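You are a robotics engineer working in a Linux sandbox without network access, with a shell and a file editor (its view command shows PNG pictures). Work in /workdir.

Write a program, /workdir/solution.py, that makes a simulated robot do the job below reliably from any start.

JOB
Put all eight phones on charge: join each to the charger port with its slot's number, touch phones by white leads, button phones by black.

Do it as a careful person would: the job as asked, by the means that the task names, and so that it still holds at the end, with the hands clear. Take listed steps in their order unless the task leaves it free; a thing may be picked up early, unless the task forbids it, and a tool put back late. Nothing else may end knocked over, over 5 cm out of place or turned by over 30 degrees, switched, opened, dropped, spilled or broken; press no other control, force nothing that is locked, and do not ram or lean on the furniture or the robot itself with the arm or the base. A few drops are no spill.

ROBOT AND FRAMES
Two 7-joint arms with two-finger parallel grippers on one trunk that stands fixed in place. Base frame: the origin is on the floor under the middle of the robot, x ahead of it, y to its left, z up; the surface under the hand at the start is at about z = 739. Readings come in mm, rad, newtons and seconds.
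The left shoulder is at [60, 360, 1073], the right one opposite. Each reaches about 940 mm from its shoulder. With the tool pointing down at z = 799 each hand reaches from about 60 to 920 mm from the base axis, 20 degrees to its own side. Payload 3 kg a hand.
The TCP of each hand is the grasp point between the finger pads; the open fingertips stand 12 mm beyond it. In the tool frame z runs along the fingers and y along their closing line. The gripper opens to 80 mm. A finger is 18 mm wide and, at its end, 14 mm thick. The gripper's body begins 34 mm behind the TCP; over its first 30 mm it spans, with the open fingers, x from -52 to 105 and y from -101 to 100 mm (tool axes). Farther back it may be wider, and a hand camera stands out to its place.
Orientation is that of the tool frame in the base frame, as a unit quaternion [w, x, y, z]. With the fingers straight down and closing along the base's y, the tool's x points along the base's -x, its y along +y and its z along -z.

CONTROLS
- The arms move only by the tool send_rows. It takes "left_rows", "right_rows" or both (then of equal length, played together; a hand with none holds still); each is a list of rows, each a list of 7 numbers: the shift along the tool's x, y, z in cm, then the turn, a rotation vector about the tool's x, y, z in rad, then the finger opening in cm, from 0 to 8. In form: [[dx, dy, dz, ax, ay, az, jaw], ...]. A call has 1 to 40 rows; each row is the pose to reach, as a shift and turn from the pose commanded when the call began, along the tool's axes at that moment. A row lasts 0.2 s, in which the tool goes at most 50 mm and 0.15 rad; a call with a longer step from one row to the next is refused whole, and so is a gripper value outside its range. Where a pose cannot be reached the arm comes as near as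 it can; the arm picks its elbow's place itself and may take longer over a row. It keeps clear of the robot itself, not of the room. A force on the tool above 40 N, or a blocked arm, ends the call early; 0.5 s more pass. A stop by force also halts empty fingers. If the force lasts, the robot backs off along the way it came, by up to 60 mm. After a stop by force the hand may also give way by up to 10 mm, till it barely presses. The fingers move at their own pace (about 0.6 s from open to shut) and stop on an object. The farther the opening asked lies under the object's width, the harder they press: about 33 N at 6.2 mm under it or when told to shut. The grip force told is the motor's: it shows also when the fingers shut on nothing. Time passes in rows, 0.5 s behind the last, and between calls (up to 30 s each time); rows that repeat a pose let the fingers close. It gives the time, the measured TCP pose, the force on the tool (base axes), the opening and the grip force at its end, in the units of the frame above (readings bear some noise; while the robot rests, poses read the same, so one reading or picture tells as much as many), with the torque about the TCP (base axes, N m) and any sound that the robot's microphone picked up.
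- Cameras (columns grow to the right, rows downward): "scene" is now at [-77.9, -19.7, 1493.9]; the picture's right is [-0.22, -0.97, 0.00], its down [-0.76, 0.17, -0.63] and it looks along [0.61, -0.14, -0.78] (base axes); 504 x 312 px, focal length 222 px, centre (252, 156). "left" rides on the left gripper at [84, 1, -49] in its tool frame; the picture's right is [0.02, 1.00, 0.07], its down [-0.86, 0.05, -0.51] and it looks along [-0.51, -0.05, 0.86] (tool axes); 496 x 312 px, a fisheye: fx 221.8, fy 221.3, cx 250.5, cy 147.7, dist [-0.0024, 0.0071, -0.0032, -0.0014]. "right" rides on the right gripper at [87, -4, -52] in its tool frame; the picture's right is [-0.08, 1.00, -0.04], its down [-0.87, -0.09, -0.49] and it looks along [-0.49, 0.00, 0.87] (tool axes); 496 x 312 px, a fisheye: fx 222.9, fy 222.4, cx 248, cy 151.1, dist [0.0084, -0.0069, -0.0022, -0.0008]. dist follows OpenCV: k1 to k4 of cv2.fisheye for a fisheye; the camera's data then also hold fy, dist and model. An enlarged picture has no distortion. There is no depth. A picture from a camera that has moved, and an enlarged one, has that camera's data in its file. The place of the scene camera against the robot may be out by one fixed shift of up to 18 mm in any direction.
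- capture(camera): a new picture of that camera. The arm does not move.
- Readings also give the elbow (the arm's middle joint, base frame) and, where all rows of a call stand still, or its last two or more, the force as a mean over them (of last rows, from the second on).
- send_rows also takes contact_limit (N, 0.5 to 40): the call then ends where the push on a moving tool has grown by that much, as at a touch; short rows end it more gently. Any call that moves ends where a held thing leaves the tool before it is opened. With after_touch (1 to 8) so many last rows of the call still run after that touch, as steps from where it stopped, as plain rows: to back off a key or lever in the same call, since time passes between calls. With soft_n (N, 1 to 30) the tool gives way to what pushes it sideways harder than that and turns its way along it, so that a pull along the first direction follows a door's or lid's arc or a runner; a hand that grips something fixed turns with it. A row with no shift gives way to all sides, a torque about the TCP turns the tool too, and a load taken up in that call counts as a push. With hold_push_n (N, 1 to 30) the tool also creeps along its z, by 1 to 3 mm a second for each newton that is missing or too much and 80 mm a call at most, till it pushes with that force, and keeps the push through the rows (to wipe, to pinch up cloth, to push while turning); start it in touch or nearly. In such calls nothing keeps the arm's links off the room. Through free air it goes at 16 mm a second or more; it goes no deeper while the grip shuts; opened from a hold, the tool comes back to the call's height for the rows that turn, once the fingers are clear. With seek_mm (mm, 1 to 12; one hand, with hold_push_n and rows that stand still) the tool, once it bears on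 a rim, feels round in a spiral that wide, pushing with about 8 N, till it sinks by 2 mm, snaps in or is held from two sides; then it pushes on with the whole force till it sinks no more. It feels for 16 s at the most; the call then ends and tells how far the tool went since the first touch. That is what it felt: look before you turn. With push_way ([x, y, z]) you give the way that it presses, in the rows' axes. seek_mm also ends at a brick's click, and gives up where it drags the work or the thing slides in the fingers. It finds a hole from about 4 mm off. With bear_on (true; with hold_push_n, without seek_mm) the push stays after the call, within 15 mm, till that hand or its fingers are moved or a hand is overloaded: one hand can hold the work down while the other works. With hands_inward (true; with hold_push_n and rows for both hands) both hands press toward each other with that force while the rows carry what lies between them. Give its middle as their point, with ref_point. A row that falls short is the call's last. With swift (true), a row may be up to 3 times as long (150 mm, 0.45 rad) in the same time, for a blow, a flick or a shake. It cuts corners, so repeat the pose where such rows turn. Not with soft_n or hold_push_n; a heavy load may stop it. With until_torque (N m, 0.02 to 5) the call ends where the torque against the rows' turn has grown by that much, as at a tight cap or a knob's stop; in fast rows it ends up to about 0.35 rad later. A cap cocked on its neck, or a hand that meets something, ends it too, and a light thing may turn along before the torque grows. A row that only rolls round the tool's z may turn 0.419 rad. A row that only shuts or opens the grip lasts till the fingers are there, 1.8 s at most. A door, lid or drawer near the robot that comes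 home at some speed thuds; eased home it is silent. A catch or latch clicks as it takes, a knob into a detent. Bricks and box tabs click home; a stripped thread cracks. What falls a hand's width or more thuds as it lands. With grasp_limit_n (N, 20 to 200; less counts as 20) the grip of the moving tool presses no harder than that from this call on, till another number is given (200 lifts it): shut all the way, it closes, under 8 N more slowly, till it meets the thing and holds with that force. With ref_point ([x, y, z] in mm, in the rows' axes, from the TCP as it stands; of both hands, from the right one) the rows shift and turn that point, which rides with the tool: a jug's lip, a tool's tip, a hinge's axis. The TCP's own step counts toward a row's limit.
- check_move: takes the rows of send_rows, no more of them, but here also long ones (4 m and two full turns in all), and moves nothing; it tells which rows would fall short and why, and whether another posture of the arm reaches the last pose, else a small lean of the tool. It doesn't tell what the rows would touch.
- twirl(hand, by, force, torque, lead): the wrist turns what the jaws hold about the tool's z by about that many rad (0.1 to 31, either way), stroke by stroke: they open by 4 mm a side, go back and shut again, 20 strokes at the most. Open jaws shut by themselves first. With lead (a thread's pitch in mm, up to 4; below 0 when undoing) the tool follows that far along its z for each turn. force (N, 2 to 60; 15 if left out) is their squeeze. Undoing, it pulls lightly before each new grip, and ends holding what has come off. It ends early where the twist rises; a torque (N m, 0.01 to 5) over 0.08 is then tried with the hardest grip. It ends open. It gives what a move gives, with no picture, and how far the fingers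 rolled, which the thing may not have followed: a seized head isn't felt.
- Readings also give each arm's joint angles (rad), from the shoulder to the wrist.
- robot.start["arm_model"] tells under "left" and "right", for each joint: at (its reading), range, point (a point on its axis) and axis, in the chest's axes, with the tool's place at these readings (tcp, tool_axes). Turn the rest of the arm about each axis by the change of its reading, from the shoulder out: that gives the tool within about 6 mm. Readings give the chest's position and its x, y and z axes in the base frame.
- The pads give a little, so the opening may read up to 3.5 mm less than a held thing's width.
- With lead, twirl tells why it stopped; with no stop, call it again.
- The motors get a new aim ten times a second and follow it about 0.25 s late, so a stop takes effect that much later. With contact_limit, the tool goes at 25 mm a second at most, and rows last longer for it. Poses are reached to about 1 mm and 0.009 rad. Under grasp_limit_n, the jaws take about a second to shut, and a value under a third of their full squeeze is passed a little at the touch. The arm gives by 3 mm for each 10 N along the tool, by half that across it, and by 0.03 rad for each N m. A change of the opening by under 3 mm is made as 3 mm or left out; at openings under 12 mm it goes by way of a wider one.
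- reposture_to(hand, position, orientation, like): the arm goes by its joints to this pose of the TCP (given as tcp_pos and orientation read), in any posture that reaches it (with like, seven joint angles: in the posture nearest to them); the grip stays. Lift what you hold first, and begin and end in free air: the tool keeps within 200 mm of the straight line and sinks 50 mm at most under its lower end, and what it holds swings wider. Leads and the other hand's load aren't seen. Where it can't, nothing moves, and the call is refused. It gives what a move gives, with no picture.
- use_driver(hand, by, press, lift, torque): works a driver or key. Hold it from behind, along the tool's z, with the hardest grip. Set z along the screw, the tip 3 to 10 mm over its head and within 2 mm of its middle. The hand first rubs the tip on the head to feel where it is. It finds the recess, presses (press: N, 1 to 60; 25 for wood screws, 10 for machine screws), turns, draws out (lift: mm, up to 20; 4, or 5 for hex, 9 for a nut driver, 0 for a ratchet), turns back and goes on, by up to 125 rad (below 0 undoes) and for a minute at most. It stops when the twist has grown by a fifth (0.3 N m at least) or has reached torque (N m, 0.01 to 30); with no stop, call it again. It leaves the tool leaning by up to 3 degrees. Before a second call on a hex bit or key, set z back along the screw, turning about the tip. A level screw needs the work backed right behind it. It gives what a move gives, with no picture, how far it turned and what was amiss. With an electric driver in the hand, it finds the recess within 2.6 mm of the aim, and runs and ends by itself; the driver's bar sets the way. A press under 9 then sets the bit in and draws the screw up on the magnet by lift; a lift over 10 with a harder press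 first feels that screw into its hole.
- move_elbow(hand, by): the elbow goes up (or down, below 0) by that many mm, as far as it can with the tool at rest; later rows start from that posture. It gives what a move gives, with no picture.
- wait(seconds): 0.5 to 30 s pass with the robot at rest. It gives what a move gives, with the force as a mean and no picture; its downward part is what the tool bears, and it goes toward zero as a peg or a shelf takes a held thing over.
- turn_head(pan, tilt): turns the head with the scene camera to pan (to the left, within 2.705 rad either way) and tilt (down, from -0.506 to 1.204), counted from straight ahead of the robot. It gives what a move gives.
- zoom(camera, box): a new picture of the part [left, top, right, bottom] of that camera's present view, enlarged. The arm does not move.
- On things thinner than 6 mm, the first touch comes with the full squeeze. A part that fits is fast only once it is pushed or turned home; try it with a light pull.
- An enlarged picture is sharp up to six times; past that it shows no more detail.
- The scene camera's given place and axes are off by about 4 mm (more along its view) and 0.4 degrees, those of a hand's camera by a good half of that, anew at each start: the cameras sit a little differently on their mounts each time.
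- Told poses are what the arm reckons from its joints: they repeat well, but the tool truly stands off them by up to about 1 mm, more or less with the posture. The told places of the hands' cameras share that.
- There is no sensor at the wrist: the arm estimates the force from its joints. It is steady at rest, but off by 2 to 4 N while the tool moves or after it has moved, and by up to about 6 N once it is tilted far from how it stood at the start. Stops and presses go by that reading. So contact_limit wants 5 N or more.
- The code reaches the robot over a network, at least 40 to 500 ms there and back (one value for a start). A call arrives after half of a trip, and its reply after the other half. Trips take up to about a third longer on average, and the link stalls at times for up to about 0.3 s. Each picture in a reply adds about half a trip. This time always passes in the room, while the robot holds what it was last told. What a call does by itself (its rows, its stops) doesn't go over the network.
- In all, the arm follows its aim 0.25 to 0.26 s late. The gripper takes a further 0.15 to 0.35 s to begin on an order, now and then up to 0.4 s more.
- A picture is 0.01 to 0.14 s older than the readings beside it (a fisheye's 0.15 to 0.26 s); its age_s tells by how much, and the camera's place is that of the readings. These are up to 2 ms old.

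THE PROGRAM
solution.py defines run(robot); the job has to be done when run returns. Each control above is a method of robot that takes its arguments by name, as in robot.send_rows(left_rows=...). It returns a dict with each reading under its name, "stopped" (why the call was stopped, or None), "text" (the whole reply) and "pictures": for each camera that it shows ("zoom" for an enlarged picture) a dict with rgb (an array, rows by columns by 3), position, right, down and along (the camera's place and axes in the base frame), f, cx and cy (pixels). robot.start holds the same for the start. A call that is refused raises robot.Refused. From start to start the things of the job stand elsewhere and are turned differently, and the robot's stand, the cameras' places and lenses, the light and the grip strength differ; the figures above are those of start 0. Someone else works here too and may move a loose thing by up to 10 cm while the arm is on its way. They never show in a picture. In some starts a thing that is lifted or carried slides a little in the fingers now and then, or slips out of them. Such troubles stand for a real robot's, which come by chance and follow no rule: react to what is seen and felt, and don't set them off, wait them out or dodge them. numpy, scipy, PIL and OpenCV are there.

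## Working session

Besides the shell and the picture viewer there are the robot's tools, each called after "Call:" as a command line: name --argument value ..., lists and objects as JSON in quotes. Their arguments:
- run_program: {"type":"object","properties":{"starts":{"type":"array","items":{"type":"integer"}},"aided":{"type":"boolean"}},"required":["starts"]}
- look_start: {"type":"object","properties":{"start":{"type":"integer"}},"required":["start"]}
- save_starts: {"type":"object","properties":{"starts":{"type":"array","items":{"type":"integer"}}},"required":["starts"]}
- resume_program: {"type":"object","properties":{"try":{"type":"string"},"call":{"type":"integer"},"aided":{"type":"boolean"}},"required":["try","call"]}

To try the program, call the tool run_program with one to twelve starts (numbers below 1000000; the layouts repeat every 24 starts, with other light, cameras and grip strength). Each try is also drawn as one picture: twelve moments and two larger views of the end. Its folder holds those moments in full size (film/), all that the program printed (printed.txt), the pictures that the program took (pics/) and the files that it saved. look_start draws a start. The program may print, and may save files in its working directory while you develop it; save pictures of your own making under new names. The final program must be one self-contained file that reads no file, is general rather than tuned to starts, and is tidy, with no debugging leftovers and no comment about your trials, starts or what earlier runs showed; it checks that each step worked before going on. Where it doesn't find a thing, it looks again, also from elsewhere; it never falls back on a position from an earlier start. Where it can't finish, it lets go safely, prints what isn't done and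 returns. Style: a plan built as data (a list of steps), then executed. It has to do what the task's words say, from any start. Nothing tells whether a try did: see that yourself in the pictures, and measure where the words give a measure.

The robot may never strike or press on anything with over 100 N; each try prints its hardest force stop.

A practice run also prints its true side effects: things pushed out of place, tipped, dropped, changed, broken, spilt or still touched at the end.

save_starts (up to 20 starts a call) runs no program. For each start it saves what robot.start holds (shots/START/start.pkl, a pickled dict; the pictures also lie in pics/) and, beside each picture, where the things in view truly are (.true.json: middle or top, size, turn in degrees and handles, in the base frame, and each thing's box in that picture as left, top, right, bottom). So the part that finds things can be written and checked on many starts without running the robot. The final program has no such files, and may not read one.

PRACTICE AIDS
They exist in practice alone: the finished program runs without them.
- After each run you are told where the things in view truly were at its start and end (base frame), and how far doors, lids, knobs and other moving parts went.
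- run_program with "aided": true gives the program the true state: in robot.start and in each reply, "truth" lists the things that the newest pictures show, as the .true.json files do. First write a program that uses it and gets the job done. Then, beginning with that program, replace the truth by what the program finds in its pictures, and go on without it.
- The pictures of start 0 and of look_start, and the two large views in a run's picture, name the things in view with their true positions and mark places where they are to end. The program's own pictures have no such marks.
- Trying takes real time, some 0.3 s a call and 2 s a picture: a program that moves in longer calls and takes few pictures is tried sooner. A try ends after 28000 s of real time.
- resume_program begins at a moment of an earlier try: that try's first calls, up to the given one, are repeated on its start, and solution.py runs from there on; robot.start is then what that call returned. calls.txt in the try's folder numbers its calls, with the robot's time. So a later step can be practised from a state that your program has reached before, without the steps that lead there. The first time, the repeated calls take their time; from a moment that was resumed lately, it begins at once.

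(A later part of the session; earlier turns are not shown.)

```bash
cd /workdir && cat parts/30_kin.py parts/40_view.py
```

```text
# ---------------------------------------------------------------- the arm's shape and reach

def hand_spheres():
    """Rows of x, y, z, radius in the tool frame that cover the gripper, opened for a plug."""
    body = [(x, y, z, 5) for y in np.linspace(-97, 97, 17)
            for x, z in ((-14, -39), (14, -39), (-21, -62), (21, -62), (-20, -115), (20, -115))]
    back_box = [(-50, y, z, 2) for y in (-16, 0, 16) for z in (-53, -70, -86)]
    camera = [(93, 0, -63, 20), (68, 0, -78, 9), (48, 0, -88, 9)]
    wrist = [(0, 0, z, 50) for z in (-135, -170, -207, -240)] + [(0, -62, -138, 30)]
    fingers = [(x, side * y, z, 2) for side in (-1, 1) for x in (-7, 7)
               for y, z in ((10, 10), (23, 10), (23, -6), (35, -24))]
    return np.array(fingers + body + back_box + camera + wrist, float)


HAND = hand_spheres()


def box_gap(centres, radii, boxes):
    """Smallest distance of each set of spheres (..., n, 3) from the boxes."""
    gaps = [np.linalg.norm(np.maximum(np.maximum(low - centres, centres - high), 0), axis=-1)
            for low, high in boxes]
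    return (np.min(gaps, 0) - radii).min(-1)


def placed(spheres, position, axes):
    return position[..., None, :] + spheres[:, :3] @ np.swapaxes(axes, -1, -2)


def hand_gap(pose, boxes=FIXTURES):
    return box_gap(placed(HAND, *pose), HAND[:, 3], boxes)


class Linkage:
    """Forward and inverse kinematics of one arm, for many postures at once."""

    FOLD_LIMIT = 2.92   # beyond this the elbow brings the wrist against the shoulder
    LINK_RADII = vec(70, 70, 62, 62, 62, 62, 58, 58, 36, 36, 52, 52)

    def __init__(self, model, chest, frame):
        origin, axes = frame
        self.zero = np.array(model["at"])
        self.low, self.high = np.array(model["range"]).T
        self.high[3] = min(self.high[3], self.FOLD_LIMIT)
        self.points = (np.array(model["point"]) + chest - origin) @ axes
        self.axes = unit(np.array(model["axis"]) @ axes)
        self.tcp = (np.array(model["tcp"]) + chest - origin) @ axes
        self.tool = axes.T @ np.array(model["tool_axes"]).T
        self.cross = [np.cross(np.eye(3), axis) for axis in self.axes]

    def forward(self, q):
        """TCP, tool axes, joint places and joint axes of the postures q (n, 7)."""
        rot, shift = np.tile(np.eye(3), (len(q), 1, 1)), np.zeros((len(q), 3))
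        points, axes = [], []
        for i, cross in enumerate(self.cross):
            points.append(rot @ self.points[i] + shift)
            axes.append(rot @ self.axes[i])
            angle = (q[:, i] - self.zero[i])[:, None, None]
            rot = rot @ (np.eye(3) + np.sin(angle) * cross + (1 - np.cos(angle)) * (cross @ cross))
            shift = points[-1] - rot @ self.points[i]
        return rot @ self.tcp + shift, rot @ self.tool, np.stack(points, 1), np.stack(axes, 1)

    def pose(self, q):
        return tuple(part[0] for part in self.forward(q[None])[:2])

    def inverse(self, q, position, tool=None, steps=15, ease=0.0):
        """Postures near q that reach the pose, and which of them do.

        Without tool axes only the place counts; ease draws the joints off their ends.
        """
        weight = 0.0 if tool is None else 0.3
        for step in range(steps):
            tcp, now, points, axes = self.forward(q)
            twist = 0 * tcp if tool is None else rotvec_of(tool @ np.swapaxes(now, 1, 2))
            error = np.hstack([(position - tcp) / 1000, twist * weight])
            jac_t = np.concatenate([np.cross(axes, tcp[:, None] - points) / 1000, axes * weight], 2)
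            jac = np.swapaxes(jac_t, 1, 2)
            drift = np.exp(8 * (self.low - q)) - np.exp(8 * (q - self.high))
            drift *= (ease if step < steps - 6 else 0) / (np.abs(drift).max(1, keepdims=True) + 0.03)
            rest = error[..., None] - jac @ drift[..., None]
            change = drift + (jac_t @ np.linalg.solve(jac @ jac_t + 1e-5 * np.eye(6), rest))[..., 0]
            change /= np.maximum(1, np.abs(change).max(1, keepdims=True) / 0.3)
            q = np.clip(q + change, self.low + 0.01, self.high - 0.01)
        return q, np.linalg.norm(error, axis=1) < 3e-4

    def strain(self, q):
        return (np.exp(6 * (self.low - q)) + np.exp(6 * (q - self.high))).sum(-1)

    def link_centres(self, points, axes):
        """Centres of the spheres that cover the arm from the shoulder to the wrist."""
        shoulder, elbow, wrist = points[:, 1], points[:, 3], points[:, 5]
        fore = axes[:, 4] * np.sign(np.sum(axes[:, 4] * (wrist - elbow), 1, keepdims=True))
        side = axes[:, 5]
        return np.stack([
            shoulder + 60 * axes[:, 1], shoulder - 60 * axes[:, 1],
            0.6 * shoulder + 0.4 * points[:, 2], 0.3 * shoulder + 0.7 * points[:, 2],
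            elbow + 50 * axes[:, 3], elbow - 50 * axes[:, 3],
            wrist - 290 * fore, wrist - 220 * fore,
            wrist - 150 * fore + 70 * side, wrist - 80 * fore + 85 * side,
            wrist + 78 * side, wrist], 1)


# ---------------------------------------------------------------- pictures

def sample(image, pixels):
    """The image's values between its pixels, for columns and rows (..., 2)."""
    flat = pixels.reshape(-1, 2).astype(np.float32)
    padded = np.resize(flat, (-(-len(flat) // 1024), 1024, 2))
    values = cv2.remap(image, padded, None, cv2.INTER_LINEAR, borderMode=cv2.BORDER_REPLICATE)
    return values.reshape(-1, *image.shape[2:])[:len(flat)].reshape(pixels.shape[:-1] + image.shape[2:])


class View:
    """An undistorted picture whose camera is placed in a given frame."""

    def __init__(self, picture, frame, mount_error=np.zeros(6)):
        origin, axes = frame
        told = np.column_stack([picture["right"], picture["down"], picture["along"]])
        self.picture = picture
        self.axes = axes.T @ told @ turn(mount_error[3:])
        self.place = (picture["position"] + told @ mount_error[:3] - origin) @ axes
        self.focal = picture["f"]
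        self.middle = vec(picture["cx"], picture["cy"]) - 0.5
        self.size = vec(*picture["rgb"].shape[1::-1])
        self.blurred = {}

    def pixels(self, points):
        seen = (points - self.place) @ self.axes
        return self.middle + self.focal * seen[..., :2] / np.maximum(seen[..., 2:], 1)

    def shows(self, points, border=1):
        pixels = self.pixels(points)
        return ((pixels >= border) & (pixels <= self.size - 1 - border)).all(-1)

    def scale(self, point):
        """Pixels to a mm at a point."""
        return self.focal / np.linalg.norm(point - self.place)

    def at_pixels(self, pixels, blur):
        if blur not in self.blurred:
            self.blurred[blur] = cv2.GaussianBlur(self.picture["rgb"].astype(np.float32), (0, 0), blur)
        return sample(self.blurred[blur], pixels)

    def colours(self, points):
        return self.at_pixels(self.pixels(points), 0.7)

    def edge_fit(self, edges, blur):
        """From 0 to 1: how plainly the colour changes across each edge (..., 2, 3)."""
        blur = 1.5 ** round(np.log(np.clip(blur, 1, 12)) / np.log(1.5))
        ends = self.pixels(edges)
        run = ends[..., 1:, :] - ends[..., :1, :]
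        across = unit(run[..., ::-1] * (1, -1)) * blur
        along = ends[..., :1, :] + run * vec(0.125, 0.375, 0.625, 0.875)[:, None]
        sides = [np.sqrt(self.at_pixels(along + way * across, blur)) for way in (-1, 1)]
        step = np.linalg.norm((sides[0] - sides[1]).mean(-2), axis=-1)
        return step / (step + 1.5)


def fit_outline(views, outline, limits, reach, worth=None):
    """The values within their limits whose outline lies best on the views' edges, and how well.

    outline maps values (n, k) to edges (n, m, 2, 3); reach tells how many mm it may be off.
    """
    random = np.random.default_rng(0)
    tries = random.uniform(-1, 1, (1500, len(limits)))
    centre = outline(tries[:1] * 0).mean((0, 1, 2))
    for width in np.geomspace(max(reach / 12, 0.3), 0.02, 14):
        edges = outline(tries * limits)
        fits = [view.edge_fit(edges, width * view.scale(centre)) for view in views]
        scores = np.average(np.mean(fits, 0), axis=-1, weights=worth)
        order = np.argsort(-scores)
        best = tries[order[:20]]
        base, one, another = best[random.integers(20, size=(3, 250))]
        jitter = random.normal(0, width / reach, base.shape)
        tries = np.vstack([best, np.clip(base + 0.5 * (one - another) + jitter, -1, 1)])
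    return best[0] * limits, scores[order[0]]


def charger_pattern(step):
    """The charger's top from above: white, with dark ports and numbers, on a darker bench."""
    x, y = np.moveaxis(grid(span(42, step), span(150, step)), -1, 0)
    off_port = np.where(np.abs(y) < 120, np.abs(y % 30 - 15), 99)
    pattern = np.where((np.abs(x + 3) < 27) & (np.abs(y) < 127), 1.0, 0.25)
    pattern[(np.abs(x) < 3) & (off_port < 6.5)] = 0.1
    pattern[(np.abs(x + 18) < 9) & (off_port < 4.5)] = 0.4
    return cv2.GaussianBlur(pattern.astype(np.float32), (0, 0), 0.8)


def match_charger(view, around, reach, yaws, rises, step):
    """Likeness, and the bench frame within the view's frame, of the best match."""
    pattern = charger_pattern(step)
    plane = grid(span(reach[0] + 42, step), span(reach[1] + 150, step), [CHARGER_TOP])[:, :, 0]
    best = (-1.0, None)
    for yaw in yaws:
        axes = turn(EZ * yaw)
        for rise in rises:
            points = plane @ axes.T + around + rise * EZ
            whiteness = view.colours(points).min(-1)
            likeness = cv2.matchTemplate(whiteness, pattern, cv2.TM_CCOEFF_NORMED)
            i, j = np.unravel_index(likeness.argmax(), likeness.shape)
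            top = points[i + pattern.shape[0] // 2, j + pattern.shape[1] // 2]
            if likeness[i, j] > best[0] and view.shows(top):
                best = (float(likeness[i, j]), (top - CHARGER_TOP * EZ, axes))
    return best


def nested(outer, inner):
    return outer[0] + outer[1] @ inner[0], outer[1] @ inner[1]
```

```bash
cd /workdir && cat parts/50_arm.py
```

```text
# ---------------------------------------------------------------- moving an arm

BASE = (np.zeros(3), np.eye(3))
PARKED = vec(-0.75, -0.45, 0, 2.25, 0, 1.35, 0)


class Arm:
    """One arm with its camera, commanded in its own estimate of the bench frame."""

    def __init__(self, robot, name):
        self.robot, self.name = robot, name
        self.side = 1 if name == "left" else -1
        self.other = None
        self.reply = robot.start
        self.jaw = 80.0
        self.mount_error = np.zeros(6)
        self.sockets = dict(SOCKETS)
        self.random = np.random.default_rng(0)
        self.set_frame(BASE)
        self.lens = robot.start["pictures"][name]
        camera = View(self.lens, BASE)
        self.lens_place = (camera.place - self.position) @ self.tool
        self.lens_axes = self.tool.T @ camera.axes

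    def set_frame(self, frame):
        start = self.robot.start
        self.frame = frame
        self.linkage = Linkage(start["arm_model"][self.name], vec(*start["chest position"]), frame)
        self.position, self.tool = self.measured()

    def reading(self, what):
        return np.array(self.reply[f"{self.name}_{what}"], float)

    def measured(self):
        origin, axes = self.frame
        tool = Rotation.from_quat(np.roll(self.reading("orientation"), -1)).as_matrix()
        return (self.reading("tcp_pos") - origin) @ axes, axes.T @ tool

    @property
    def joints(self):
        return self.reading("joint angles")

    @property
    def opening(self):
        return float(self.reading("grip_width"))

    @property
    def force(self):
        return self.reading("contact_force") @ self.frame[1]

    @property
    def camera_place(self):
        return self.position + self.tool @ self.lens_place

    def look(self, point, radius):
        """An enlarged view of the surroundings of a point."""
        seen = ((point - self.position) @ self.tool - self.lens_place) @ self.lens_axes
        off_axis = np.arctan2(np.hypot(*seen[:2]), seen[2])
        pixel = vec(self.lens["cx"], self.lens["cy"]) + self.lens["f"] * off_axis * unit(seen[:2])
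        half = self.lens["f"] * np.arctan(radius / np.linalg.norm(seen))
        size = vec(*self.lens["rgb"].shape[1::-1])
        box = np.r_[np.clip(pixel - half, 0, size - 30), np.clip(pixel + half, 30, size)]
        reply = self.robot.zoom(camera=self.name, box=[int(round(v)) for v in box])
        return View(reply["pictures"]["zoom"], self.frame, self.mount_error)

    def rows(self, poses):
        rows = [[*((place - self.position) @ self.tool / 10), *rotvec_of(self.tool.T @ tool), self.jaw / 10]
                for place, tool in poses]
        return {f"{self.name}_rows": np.array(rows).tolist()}

    def follow(self, poses, pace=20.0, jaw=None, rest=0, **options):
        """Go straight from pose to pose, at so many mm a row; False if stopped on the way."""
        self.jaw = self.jaw if jaw is None else jaw
        track = in_steps([(self.position, self.tool), *poses], pace, 0.11)[1:]
        track += track[-1:] * rest
        for first in range(0, len(track), 40):
            part = track[first:first + 40]
            self.reply = self.robot.send_rows(**self.rows(part), **options)
            if self.reply["stopped"] or "out of reach" in self.reply["text"]:
                if not self.reply["stopped"]: note("SHORT", self.reply["text"][:200], self.joints)  # dev
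                self.position, self.tool = self.measured()
                return False
            self.position, self.tool = part[-1]
        return True

    def glide(self, *places, **options):
        return self.follow([(place, self.tool) for place in places or [self.position]], **options)

    def swing(self, q):
        """Go by the joints to a posture; False if refused or stopped."""
        position, tool = self.linkage.pose(q)
        origin, axes = self.frame
        quaternion = np.roll(Rotation.from_matrix(axes @ tool).as_quat(), 1)
        try:
            self.reply = self.robot.reposture_to(
                hand=self.name, position=(origin + axes @ position).tolist(),
                orientation=quaternion.tolist(), like=q.tolist())
        except self.robot.Refused:
            note("  from", self.name, self.joints, "to", q, position)  # dev
            self.reply = {**self.reply, "stopped": None}
            return False
        self.position, self.tool = self.measured() if self.reply["stopped"] else (position, tool)
        return not self.reply["stopped"]

    def spheres(self, q):
        tcp, tool, points, axes = self.linkage.forward(q)
        centres = np.concatenate([self.linkage.link_centres(points, axes), placed(HAND, tcp, tool)], 1)
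        return centres, np.r_[Linkage.LINK_RADII, HAND[:, 3]]

    def room(self, q, boxes):
        """For each posture, its gap to the bench, the boxes, the trunk and the other arm, parked."""
        centres, radii = self.spheres(q)
        links = len(Linkage.LINK_RADII)
        padded = radii + 10 * (np.arange(len(radii)) < links)
        gap = np.minimum(box_gap(centres, padded, boxes), (centres[..., 2] - padded).min(1) + 3)
        origin, axes = self.frame
        posts = [((vec(-150, 0, z) - origin) @ axes, 35) for z in range(800, 1500, 60)]
        posts += [((vec(-105, 0, 1490) - origin) @ axes, 70)]
        posts += [(arm.linkage.points[0] - drop * EZ, 75)
                  for arm in (self, self.other) for drop in (0, 80, 160, 240, 320)]
        others, other_radii = self.other.spheres(PARKED[None])
        posts += [(c, r + 30) for c, r in zip(others[0], other_radii) if r > 15]
        for centre, radius in posts:
            apart = np.linalg.norm(centres[:, 4:] - centre, axis=-1) - radii[4:] - radius
            gap = np.minimum(gap, apart.min(1) + 15)
        return gap

    def strains(self, q, track, boxes):
        """How hard rows along the track would be from each posture; endless if they would fail."""
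        worst = np.zeros(len(q))
        for pose in track if len(q) else ():
            was, (q, good) = q, self.linkage.inverse(q, *pose, 6)
            good &= (np.abs(q - was).max(1) < 0.7) & (self.room(q, boxes) > 0)
            worst = np.maximum(worst, np.where(good, self.linkage.strain(q), np.inf))
            if np.isinf(worst).all():
                break
        return worst

    def postures(self, poses, boxes=FIXTURES):
        """Postures at the first pose from which rows lead on through the rest, with their costs."""
        linkage, track = self.linkage, in_steps(poses, 40, 0.25)
        if min(hand_gap(pose, boxes) for pose in track) <= 0:
            return []
        seeds = np.vstack([self.joints, self.joints + self.random.normal(0, 0.7, (24, 7)),
                           self.random.uniform(linkage.low, linkage.high, (70, 7))])
        starts = []
        for anchor in {0, len(track) - 1}:
            q, good = linkage.inverse(seeds.clip(linkage.low, linkage.high), *track[anchor], 45, 0.1)
            for pose in track[:anchor][::-1]:
                q, good = linkage.inverse(q[good], *pose, 6) if good.any() else (q, good)
            starts.append(q[good])
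        starts = np.vstack(starts)
        cost = 8 * self.strains(starts, track, boxes) + np.linalg.norm(starts - self.joints, axis=1)
        kept = []
        for index in np.argsort(cost)[:np.isfinite(cost).sum()]:
            if all(np.abs(starts[index] - earlier).max() > 0.35 for _, earlier in kept):
                kept.append((cost[index], starts[index]))
        return kept

    def effort(self, poses):
        """The least strain with which the arm can follow the poses."""
        starts = np.reshape([q for _, q in self.postures(poses)], (-1, 7))
        return self.strains(starts, in_steps(poses, 40, 0.25), FIXTURES).min(initial=9.0)

    def route(self, goal, boxes, margin):
        """A few postures that lead to the goal, found on a roadmap of raised postures between."""
        linkage, random = self.linkage, self.random
        ends = np.array([self.joints, goal])
        tips, end_room = linkage.forward(ends)[0], self.room(ends, boxes)
        share = random.uniform(-0.3, 1.3, (70, 1)).clip(0, 1)
        wild = random.uniform(0, 1, (70, 1)) ** 2
        places = tips[0] + share * (tips[1] - tips[0]) + wild * random.normal(0, 100, (70, 3))
        places[:, 2] = random.uniform(places[:, 2].clip(0, 420), 480)
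        nodes = ends[0] + share * (ends[1] - ends[0]) + wild * random.normal(0, 0.7, (70, 7))
        nodes = linkage.inverse(nodes.clip(linkage.low, linkage.high), places, None, 16, 0.05)[0]
        nodes = np.vstack([ends, nodes[self.room(nodes, boxes) > margin]])

        def passable(start, end):
            q = np.linspace(start, end, 3 + int(np.abs(end - start).max() / 0.06))
            tcp, tool = linkage.forward(q)[:2]
            needed = (end_room - 3 + 0.1 * np.linalg.norm(tcp[:, None] - tips, axis=-1)).min(1)
            stray = np.linalg.norm(tcp[:, None] - np.linspace(tcp[0], tcp[-1], 20), axis=-1).min(1)
            return (stray.max() < 130 and tool[:, 2, 2].max() < 0
                    and tcp[:, 2].min() > tcp[[0, -1], 2].min() - 30
                    and (self.room(q, boxes) >= np.minimum(needed, margin)).all())

        tolls = 0.25 + 2 * linkage.strain(nodes)
        lengths = np.linalg.norm(nodes[:, None] - nodes, axis=-1) + tolls + tolls[:, None]
        while True:
            toward_goal = dijkstra(lengths, indices=1, return_predecessors=True)[1]
            way = [0]
            while way[-1] != 1:
                if toward_goal[way[-1]] < 0:
                    return None
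                way.append(toward_goal[way[-1]])
            shut = [(i, j) for i, j in zip(way, way[1:]) if not passable(nodes[i], nodes[j])]
            if not shut:
                return nodes[way[1:]]
            for i, j in shut:
                lengths[i, j] = lengths[j, i] = 0

    def edge_over(self, q, boxes):
        """Go by rows to where a posture has the tool, if that way is free."""
        pose = self.linkage.pose(q)
        passed = [self.joints[None]]
        for step in in_steps([(self.position, self.tool), pose], 20, 0.11):
            passed.append(self.linkage.inverse(passed[-1], *step, 6)[0])
        room = self.room(np.vstack(passed), boxes)
        note("edge_over", room.min(), room[[0, -1]], passed[-1][0] - q)  # dev
        return room.min() > min(10, room[0] - 3, room[-1] - 3) and self.follow([pose])

    def can_follow(self, poses):
        if np.isinf(self.strains(self.joints[None], in_steps(poses, 40, 0.25), FIXTURES)[0]):
            note("CANNOT follow from", self.joints)  # dev
            return False
        reply = self.robot.check_move(**self.rows(in_steps(poses, 1000, 0.6)))
        if "every row" not in reply["text"]: note("CANNOT", reply["text"])  # dev
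        return "fall short" not in reply["text"]

    def travel(self, poses, boxes=FIXTURES, options=None):
        """Go through free air to the first pose, in a posture that suits the later ones."""
        self.other.park()
        options = options or self.postures(poses, boxes)
        for margin in (20, 12, 5):
            for _, goal in options[:3]:
                way = self.route(goal, boxes, margin)
                if way is None: note("no route", margin, self.joints, goal)  # dev
                arrived = way is not None and all(
                    self.swing(q) or not self.reply["stopped"] and self.edge_over(q, boxes) for q in way)
                if way is not None and self.reply["stopped"]:
                    raise Setback(f"the {self.name} arm met something on its way")
                if arrived and (len(poses) == 1 or self.can_follow(poses)):
                    return
        raise Setback(f"the {self.name} arm finds no way")

    def park(self):
        if np.abs(self.joints - PARKED).max() > 0.2:
            self.travel([self.linkage.pose(PARKED)], WITH_CORDS, [(0, PARKED)])
```

```bash
cd /workdir && cat parts/60_station.py parts/65_chart.py
```

```text
# ---------------------------------------------------------------- finding the station

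def find_station(robot, arms):
    """Find the charger with the head's camera, turning the head if need be."""
    pan, tilt = robot.start["head pan, tilt"]
    size = vec(*robot.start["pictures"]["scene"]["rgb"].shape[1::-1])
    box = np.r_[size // 4, 3 * size // 4].astype(int).tolist()
    for aside, lower in ((0, 0), (0.4, 0), (-0.4, 0), (0, 0.25), (0, -0.25), (0.8, 0), (-0.8, 0)):
        if aside or lower:
            robot.turn_head(pan=pan + aside, tilt=min(tilt + lower, 1.2))
        view = View(robot.zoom(camera="scene", box=box)["pictures"]["zoom"], BASE)
        likeness, frame = match_charger(view, vec(500, -50, BENCH_HEIGHT), (220, 450),
                                        np.radians(span(24, 3)), [0], 3)
        if likeness > 0.65:
            for arm in arms:
                arm.set_frame(frame)
            return
    raise Setback("the charger is nowhere to be seen")


def find_rim(views, place, rim, reach, rise=0.0):
    """Where the mouth of a port or socket shows near its place, and how plainly."""
    shift, score = fit_outline(views, lambda shifts: place + rim + shifts[:, None, None],
                               vec(reach, reach, rise), reach)
    return place + shift, score


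def sight_station(arm):
    """Pictures of the ports and sockets with the hand turned several ways."""
    stands = [(vec(20, 0, 290), attitude(np.pi, 0.2)), (vec(60, 0, 260), attitude(np.pi, 0)),
              (vec(110, 0, 270), attitude(arm.side * 1.9, 0.3)),
              (vec(110, 0, 270), attitude(-arm.side * 1.9, 0.3)),
              (vec(30, 0, 250), attitude(np.pi, -0.6))]
    sights = [(CHARGER_TOP * EZ, 130), (vec(128, 88, 144), 85), (vec(128, -88, 144), 85)]
    likeness, pictures = 0.0, []
    for stand in stands:
        try:
            arm.travel([stand])
        except Setback:
            continue
        if likeness < 0.65:
            likeness, frame = match_charger(arm.look(CHARGER_TOP * EZ, 190), 0 * EZ, (50, 50),
                                            np.radians(span(4, 0.5)), span(21, 3), 2)
            arm.set_frame(nested(arm.frame, frame) if likeness >= 0.65 else arm.frame)
        else:
            pictures += [arm.look(middle, radius).picture for middle, radius in sights
                         if unit(arm.camera_place - middle)[2] > 0.55]
    return pictures


def fit_station(arm, pictures, reach):
    """Fit the bench frame and the seat of the hand's camera to the ports and sockets."""
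    sightings = []
    for picture in pictures:
        view = View(picture, arm.frame, arm.mount_error)
        for index, (place, rim) in enumerate(LANDMARKS):
            if view.shows(place, 25) and unit(view.place - place)[2] > 0.55:
                found, score = find_rim([view], place, rim, reach)
                if score > 0.4:
                    sightings.append((picture, index, view.pixels(found), view.scale(found)))
    if len(sightings) < 20:
        raise Setback(f"the {arm.name} hand sees too little of the station")

    def misfit(values):
        frame = nested(arm.frame, (values[:3], turn(EZ * values[3] / 300)))
        mount_error = values[4:10] / (1, 1, 1, 300, 300, 300)
        places = np.array([place for place, _ in LANDMARKS])
        places[8:] = places[8:] @ turn(EZ * values[10] / 300) + values[11:]
        misses = [(View(picture, frame, mount_error).pixels(places[index]) - pixel) / scale
                  for picture, index, pixel, scale in sightings]
        doubts = values[4:] * np.r_[[0.12] * 3, [0.25] * 3, [0.8] * 4]
        return np.r_[np.ravel(misses), doubts], frame, mount_error, places

    best = least_squares(lambda values: misfit(values)[0], np.zeros(14), loss="soft_l1", f_scale=0.3)
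    misses, frame, arm.mount_error, places = misfit(best.x)
    arm.sockets = dict(zip(SOCKETS, places[8:]))
    arm.set_frame(frame)
    note("calibrated", arm.name, len(sightings), np.median(np.abs(misses)), (np.abs(misses) > 1.5).sum(), best.x, frame[0], rotvec_of(frame[1])[2])  # dev
    return np.median(np.abs(misses))


def calibrate(arm):
    pictures = sight_station(arm)
    fit_station(arm, pictures, 9)
    if fit_station(arm, pictures, 3) > 0.5:
        raise Setback(f"the {arm.name} hand's pictures of the station do not agree")


# ---------------------------------------------------------------- finding the leads

MAP = grid(np.arange(-230, 330), np.arange(-520, 520), [4])[:, :, 0]
OVER_LANE, OVER_SIDE, OVER_BACK = vec(0, 215, 390), vec(110, 230, 390), vec(185, 90, 410)


def hidden(points, eye, boxes):
    """Which points have one of the boxes between them and the eye."""
    result = np.zeros(points.shape[:-1], bool)
    for box in boxes:
        ends = [(corner - points) / (eye - points + 1e-6) for corner in box]
        result |= np.minimum(*ends).max(-1).clip(0) < np.maximum(*ends).min(-1)
    return result


def plug_pattern(kind):
    """Points on and around a lying plug, and how much of each it covers."""
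    points = grid(np.arange(-46, 23), span(14, 1), [0]).reshape(-1, 3)
    x, y = points[:, 0], np.abs(points[:, 1])
    half = np.select([x > kind.pin, x > 0, x >= -BODY, x >= -BODY - SLEEVE],
                     [-9, kind.pin_width / 2, kind.width / 2 + 0.3, 2.8], 1.7)
    cover = cv2.GaussianBlur(np.clip(half - y + 0.5, 0, 1).reshape(69, 29), (0, 0), 0.9).ravel()
    near = (x < kind.pin + 8) & (y < np.where(x < -BODY - SLEEVE, 7, kind.width / 2 + 5))
    return points[near], cover[near]


class Chart:
    """The bench from above, a pixel to the mm, with the leads that stand out from it."""

    def __init__(self, views):
        image, total = np.zeros(MAP.shape), np.zeros(MAP.shape[:2])
        for view in views:
            pixels = view.pixels(MAP)
            weight = np.clip(np.minimum(pixels, view.size - 1 - pixels).min(-1) / 30, 0, 1)
            weight *= (view.focal / 500) ** 4
            image += view.at_pixels(pixels, 0.7) * weight[..., None]
            total += weight
        self.eye = views[0].place
        screens = [*STATION + [[-2], [2]], *STATION[3:] + (BODY + SLEEVE) * EZ, MAINS_CORD]
        self.seen = (total > 0) & ~hidden(MAP, self.eye, screens)
        self.seen &= MAP[..., 1] * np.sign(self.eye[1]) > -40
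        self.bench = self.seen & ((MAP[..., :2] > BENCH_TOP[0]) & (MAP[..., :2] < BENCH_TOP[1])).all(-1)
        self.image = image / (total[..., None] + 1e-9)
        red, green, blue = np.moveaxis(np.log(self.image + 8), -1, 0)
        self.bright = self.standing_out((green + blue) / 2)
        self.dark = self.standing_out(-red)
        self.grey = self.standing_out(blue - red)
        self.cords = {"white": self.bright.clip(0, 1),
                      "black": np.sqrt(self.dark.clip(0) * (self.grey + 0.03).clip(0))}
        covered = (self.bright > 0.45) | (self.grey * (self.dark.clip(0) + 0.3) > 0.08)
        self.clutter = np.float32(covered & self.bench)

    def standing_out(self, layer):
        """A layer less the bare bench around each point."""
        usual = np.median(layer[self.bench])
        coded = np.where(self.bench, np.clip(128 + 110 * (layer - usual), 0, 255),
                         255 * (MAP.sum(-1) % 2))
        ground = (cv2.medianBlur(coded.astype(np.uint8), 51) - 127.5) / 110 + usual
        return ((layer - ground) * self.seen).astype(np.float32)

    @staticmethod
    def read(layer, points):
        return sample(layer, (points - MAP[0, 0])[..., 1::-1])

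    def plug_near(self, spot, kind, colour):
        """The plug of that kind which matches best around a spot."""
        layer = self.bright if colour == "white" else self.grey
        points, cover = plug_pattern(kind)
        points = points + BODY / 2 * EX
        yaw = 0.0
        for shifts, turns, stride in ((grid(span(21, 3), span(2, 2), [0]), span(180, 10), 3),
                                      (grid(span(2, 1), span(1.5, 0.75), [0]), span(8, 2), 1)):
            shifts, yaws = shifts.reshape(-1, 3), yaw + np.radians(turns)
            across = np.swapaxes(turn(yaws[:, None] * EZ), 1, 2)
            values = self.read(layer, spot + (shifts[:, None] + points[::stride]) @ across[:, None])
            values = values.clip(-0.05)
            likeness = (unit(values - values.mean(-1, keepdims=True))
                        @ unit(cover[::stride] - cover[::stride].mean()))
            i, j = np.unravel_index(likeness.argmax(), likeness.shape)
            spot, yaw = spot + shifts[j] @ across[i], yaws[i]
        place = vec(*spot[:2], kind.thick / 2) + BODY / 2 * heading(yaw)
        return Plug(kind, colour, place, yaw, likeness[i, j])

    def plugs(self, colour, least=0.75):
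        """The loose plugs of one colour."""
        layer, faintest = (self.bright, 0.4) if colour == "white" else (self.grey, 0.1)
        disc = cv2.getStructuringElement(cv2.MORPH_ELLIPSE, (7, 7))
        thick = cv2.GaussianBlur(cv2.morphologyEx(layer * self.bench, cv2.MORPH_OPEN, disc), (0, 0), 6)
        peaks = (thick == cv2.dilate(thick, np.ones((9, 9)))) & (thick > faintest / 2)
        found = [self.plug_near(spot, kind, colour)
                 for spot in MAP[peaks][np.argsort(-thick[peaks])[:40]]
                 for kind in (CHARGER_PLUG, PHONE_PLUGS[colour])]
        kept = []
        for plug in sorted(found, key=lambda plug: -plug.likeness):
            tail = plug.at(np.arange(-45, -10)[:, None])
            is_white = np.median(self.read(self.bright, tail)) > 0.45
            apart = [np.linalg.norm(plug.at(-BODY / 2) - other.at(-BODY / 2)) for other in kept]
            whole = self.read(np.float32(self.seen), plug.at(vec(3, -12, -27)[:, None])).min() > 0.5
            if plug.likeness > least and whole and is_white == (colour == "white") and min(apart, default=99) > 10:
                kept.append(plug)
        return kept

    def trace(self, plug, end=None):
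        """The cord from a plug on, in steps of 4 mm, and how plainly it shows (up to an end plug)."""
        layer, in_sight = self.cords[plug.colour], np.float32(self.bench)
        full = np.median(self.read(layer, plug.at(-BODY - SLEEVE - np.arange(8)[:, None]))) + 1e-3
        tracks, angles, scores = plug.at(-BODY - SLEEVE)[None, None], vec(plug.yaw + np.pi), vec(0)
        bends, last_bends, arrivals = span(0.45, 0.05), vec(0), []
        for step in range(1, int(CORD / 4) + 5):
            tried = angles[:, None] + bends
            points, aside = tracks[:, -1:] + 4 * heading(tried), 4 * heading(tried + np.pi / 2)
            on, left, right = (np.minimum(self.read(layer, points + way * aside) / full, 1.1)
                               for way in (0, 1, -1))
            gain = np.where(self.read(in_sight, points) > 0.5, on - 0.4 * np.minimum(left, right), 0.55)
            totals = scores[:, None] + gain - 2 * bends ** 2 - 12 * (bends - last_bends[:, None]) ** 2
            if end:
                to_go = np.linalg.norm(points - end.at(-BODY - SLEEVE), axis=-1)
                totals -= 0.3 * (to_go - max(CORD + 8 - 4 * step, 5)).clip(0)
            order = np.argsort(-totals, axis=None)[:4000]
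            cells = np.rint(np.dstack([points[..., :2] / 2.5, tried / 0.2])).reshape(-1, 3)[order]
            order = order[np.sort(np.unique(cells @ (1e6, 1e3, 1), return_index=True)[1])[:700]]
            i, j = np.unravel_index(order, totals.shape)
            tracks = np.concatenate([tracks[i], points[i, j, None]], 1)
            angles, scores, last_bends = tried[i, j], totals[i, j], bends[j]
            if end and abs(4 * step - CORD) < 20:
                there = (to_go[i, j] < 5) & (np.cos(angles - end.yaw) > 0.8)
                arrivals += list(zip(tracks[there], scores[there] / step))
        return max(arrivals, key=lambda arrival: arrival[1], default=(tracks[0], 0.0))

    def cord(self, plug):
        """Points along a plug and its cord."""
        return np.vstack([plug.at(vec(5, -5, -15, -25)[:, None]), self.trace(plug)[0]])

    def partner(self, plug, ends):
        """The end that the cord from a charger plug leads to, if it shows."""
        scores = {end: self.trace(plug, end)[1] for end in ends}
        note("partners", plug.place[:2].round(), [round(float(t), 2) for t in scores.values()])  # dev
        return max((end for end in ends if scores[end] > 0.7), key=scores.get, default=None)

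    def littered(self, centre, yaw, along, across, but=()):
        """How many square mm of leads lie in two strips beside a line, but for one given cord."""
        points = grid(np.arange(*along), np.r_[np.arange(*across), -np.arange(*across)], [0])
        points = centre + points.reshape(-1, 3) @ turn(EZ * yaw).T
        points = points[self.read(self.clutter, points) > 0.5]
        if len(but) and len(points):
            points = points[np.linalg.norm((points[:, None] - but)[..., :2], axis=-1).min(1) > 11]
        return len(points)


def survey(arm, stand):
    """Chart the bench on the arm's own side."""
    arm.travel([(stand * (1, arm.side, 1), attitude(arm.side * np.pi / 2, 0.2))], WITH_CORDS)
    tiles = [(50, 200, 340), (-75, 90, 165), (-75, 340, 165), (180, 340, 165), (200, 120, 165)]
    chart = Chart([arm.look(vec(x, arm.side * y, 0), radius) for x, y, radius in tiles])
    cv2.imwrite(f"chart{CALLS[0]:04d}.png", chart.image[::-1, ::-1, ::-1].astype(np.uint8))  # dev
    return chart
```

```bash
cd /workdir && cat parts/70_handle.py
```

```text
# ---------------------------------------------------------------- handling a plug

LEAN = np.radians(50)   # of the fingers over a lying plug; a quarter turn less stands it upright
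GRIP_BACK = 18.0
PUSH = 27.0
UPRIGHT = np.column_stack([-EZ, -EY, -EX])
PROBES = [(0, 0), (1.5, 0), (-1.5, 0), (3, 0), (-3, 0), (0, 1.3), (0, -1.3), (4.5, 0), (-4.5, 0)]


def finger_drop(tool):
    """How far the fingers reach under the TCP."""
    return 12 * abs(tool[2, 2]) + 9 * abs(tool[2, 0])


def raised(pose, height):
    return pose[0] + height * EZ, pose[1]


def plug_edges(kind):
    """The outline of a plug as seen on its broad side."""
    half, top = kind.width / 2, kind.thick / 2 - 1
    pin_half, pin_top = kind.pin_width / 2, kind.pin_thick / 2 - 0.5
    edges = np.array([[(-1.5, half, top), (-6, half, top)], [(-6, half, top), (-BODY + 1.5, half, top)],
                      [(0, 0, top), (0, half - 1.5, top)], [(-BODY, 3, top), (-BODY, half - 1, top)],
                      [(1, pin_half, pin_top), (kind.pin - 2, pin_half, pin_top)],
                      [(kind.pin, 0, pin_top / 2), (kind.pin, pin_half * 0.6, pin_top / 2)]])
    return np.concatenate([edges, edges * (1, -1, 1)])


def fit_plug(view, kind, pose, limits):
    """The plug's pose near a given one, and how well it shows; limits in mm and rad along its axes."""
    edges = plug_edges(kind)

    def outline(values):
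        moved = edges @ np.swapaxes(turn(values[:, 3:]), 1, 2)[:, None] + values[:, None, None, :3]
        return pose[0] + moved @ pose[1].T

    values, score = fit_outline([view], outline, limits, limits[:2].max())
    note("fit", view.picture["call"], kind.width, score, values[:3], np.degrees(values[3:]))  # dev
    keep(f"fit{view.picture['call']}", (view, kind.width, nested(pose, (values[:3], turn(values[3:]))), pose, limits))  # dev
    return nested(pose, (values[:3], turn(values[3:]))), score


def look_closer(arm, plug):
    """Correct the place of the plug that lies under the hand."""
    pose, score = fit_plug(arm.look(plug.at(-8), 34), plug.kind,
                           (plug.place, turn(EZ * plug.yaw)), vec(6, 6, 0, 0, 0, 0.15))
    if score < 0.3:
        raise Setback("the plug is not where it was")
    plug.place, plug.yaw = pose[0], rotvec_of(pose[1])[2]


def touch_bench(arm, pose):
    """Bring the open fingers down till they rest on something; returns how far above the pose."""
    if not arm.follow([raised(pose, 20), raised(pose, 6)], pace=10):
        raise Setback("the fingers met something above the bench")
    arm.follow([raised(pose, -6)], pace=1.0, contact_limit=6)
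    note("touch", arm.measured()[0][2] - pose[0][2], arm.force)  # dev
    return arm.measured()[0][2] - pose[0][2]


def close_on(arm, width):
    arm.glide(jaw=0, rest=2)
    note("closed", width, arm.opening, arm.reading("finger_force"))  # dev
    check_grip(arm, width)


def check_grip(arm, width):
    if abs(arm.opening + 0.8 - width) > 1.2:
        raise Setback("the fingers do not hold what they should")


def carry(arm, poses, width, **options):
    if not arm.follow(poses, **options):
        raise Setback("the hand was stopped with the lead")
    if np.linalg.norm(arm.force) > 8: note("FORCE", arm.force)  # dev
    check_grip(arm, width)


def grasp_pose(plug):
    tool = attitude(plug.yaw, LEAN)
    return vec(*plug.at(-GRIP_BACK)[:2], finger_drop(tool)), tool


def relative(pose, hand):
    return (pose[0] - hand[0]) @ hand[1], hand[1].T @ pose[1]


def pick(arm, plug):
    """From above the plug, take it with leaning fingers; returns its pose in the tool frame."""
    arm.follow([raised(grasp_pose(plug), 25)], jaw=plug.kind.width + 8)
    look_closer(arm, plug)
    grasp = grasp_pose(plug)
    floor = touch_bench(arm, grasp)
    arm.follow([raised(grasp, floor + 0.6)])
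    close_on(arm, plug.kind.width)
    on_cord = floor > 2
    lying = (plug.place + (floor - 3.3 * on_cord) * EZ, turn(EZ * plug.yaw))
    place, axes = relative(lying, arm.measured())
    measure_held(arm, plug.kind, (place * (1, 0, 1), axes))  # dev
    return place * (1, 0, 1), axes


def measure_held(arm, kind, held):
    """Look how the plug sits in the fingers now."""
    check_grip(arm, kind.width)
    expected = nested(arm.measured(), held)
    view = arm.look(expected[0] - (BODY - kind.pin) / 2 * expected[1][:, 0], 24)
    fit_plug(view, kind, expected, vec(5, 2, 4, 0, 0.2, 0.02))  # dev
    pose, score = fit_plug(view, kind, expected, vec(5, 2, 0, 0, 0, 0.02))
    return relative((pose[0], expected[1]), arm.measured())


def poised(mouth, kind, held, depth=0.0):
    """The tool's pose that has the plug upright with its tip that deep in the mouth."""
    tool = UPRIGHT @ held[1].T
    return mouth + (kind.pin - depth) * EZ - tool @ held[0], tool


def push_on(arm, unloaded, most, travel):
    """Push down step by step, with at most that force; True once the plug snaps home."""
    for _ in range(int(travel / 2.5)):
        if "heard: snap" in arm.reply["text"] or arm.force[2] - unloaded > most:
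            break
        if not arm.glide(arm.position - 2.5 * EZ, pace=1.5):
            break
        note("  push", arm.measured()[0] - arm.position, arm.measured()[0][2], arm.force, arm.opening)  # dev
    return "heard: snap" in arm.reply["text"]


def seat(arm, mouth, kind, held):
    """From just above the mouth, feel the held plug in and push it till it snaps home."""
    arm.follow([poised(mouth, kind, held, -2.5)], pace=2)
    lag = (arm.measured()[0] - arm.position) * (1, 1, 0)
    for probe in PROBES:
        aim = mouth + vec(*probe, 0) - lag
        arm.follow([poised(aim, kind, held, -2.5)], pace=2)
        unloaded = arm.force[2]
        arm.follow([poised(aim, kind, held, 6)], pace=1.5)
        sunk = poised(aim, kind, held)[0][2] - arm.measured()[0][2]
        note("  probe", probe, sunk, arm.force)  # dev
        if sunk > 1.4 and push_on(arm, unloaded, PUSH, kind.pin + 12):
            note("SEATED", kind.width, probe, poised(aim, kind, held)[0][2] - arm.measured()[0][2], arm.force[2] - unloaded)  # dev
            return
        arm.glide(vec(*arm.position[:2], arm.measured()[0][2]), pace=3)
        held = measure_held(arm, kind, held)
        sunk = poised(aim, kind, held)[0][2] - arm.measured()[0][2]
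        note("  no snap, sunk", sunk)  # dev
        if sunk > 0.55 * kind.pin:
            return press_home(arm, mouth + (kind.pin - sunk + BODY) * EZ - lag, kind)
        arm.follow([poised(aim, kind, held, -2.5 - sunk)], pace=2)
        if arm.position[2] - finger_drop(arm.tool) < mouth[2] + 2.5 + sunk + 0.6 * kind.pin:
            break
    raise Setback("the plug does not go in")


def press_home(arm, back, kind):
    """Press on the back of a plug that stands part of the way in."""
    note("PRESS HOME", back)  # dev
    arm.glide(arm.position + 0.7 * EY, jaw=kind.width + 2.6, rest=2)
    above = back + vec(-0.8, 0, finger_drop(arm.tool) + 2)
    arm.glide(vec(*arm.position[:2], above[2]), above, pace=5)
    arm.glide(jaw=6.2, rest=3)
    snapped = push_on(arm, arm.force[2], 31, kind.pin + 14)
    arm.glide(above, pace=5)
    if not snapped:
        raise Setback("the plug does not snap home")


def let_go(arm, kind):
    """Open the fingers a little and draw them off the seated plug, away from its neighbour."""
    arm.glide(arm.measured()[0])
    arm.glide(arm.position + 0.7 * EY, jaw=kind.width + 2.6, rest=2)
    arm.glide(arm.position + vec(-16, 0, 2), pace=8)


def back_out(arm, poses):
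    """Go back along the poses and let go where the lead was taken."""
    track = in_steps(poses[1:-1], 10, 0.1)
    here = np.argmin([np.linalg.norm(place - arm.position) for place, _ in track])
    holding = arm.jaw == 0 and arm.opening > 1.5
    note("BACK OUT", here, holding)  # dev
    lowest = poses[1][0][2] + (3 if holding else 50)
    way = [pose for pose in track[here::-1] if pose[0][2] > lowest]
    if way:
        arm.follow([*way[::2], way[-1]])
    arm.glide(jaw=max(arm.opening + 8, 24), rest=2)
    arm.glide(vec(*arm.position[:2], max(arm.position[2], 110)))


def choose(arms, variants, boxes=FIXTURES):
    """The first of the variants (lists of poses) that an arm can follow, with the arm best at it."""
    for poses in variants:
        options = {arm: arm.postures(poses, boxes) for arm in arms}
        able = [arm for arm in arms if options[arm]]
        note("options", {arm.name: [round(float(c), 1) for c, _ in options[arm][:3]] for arm in arms})  # dev
        if able:
            arm = min(able, key=lambda arm: options[arm][0][0])
            return arm, poses, options[arm]
    return None
```

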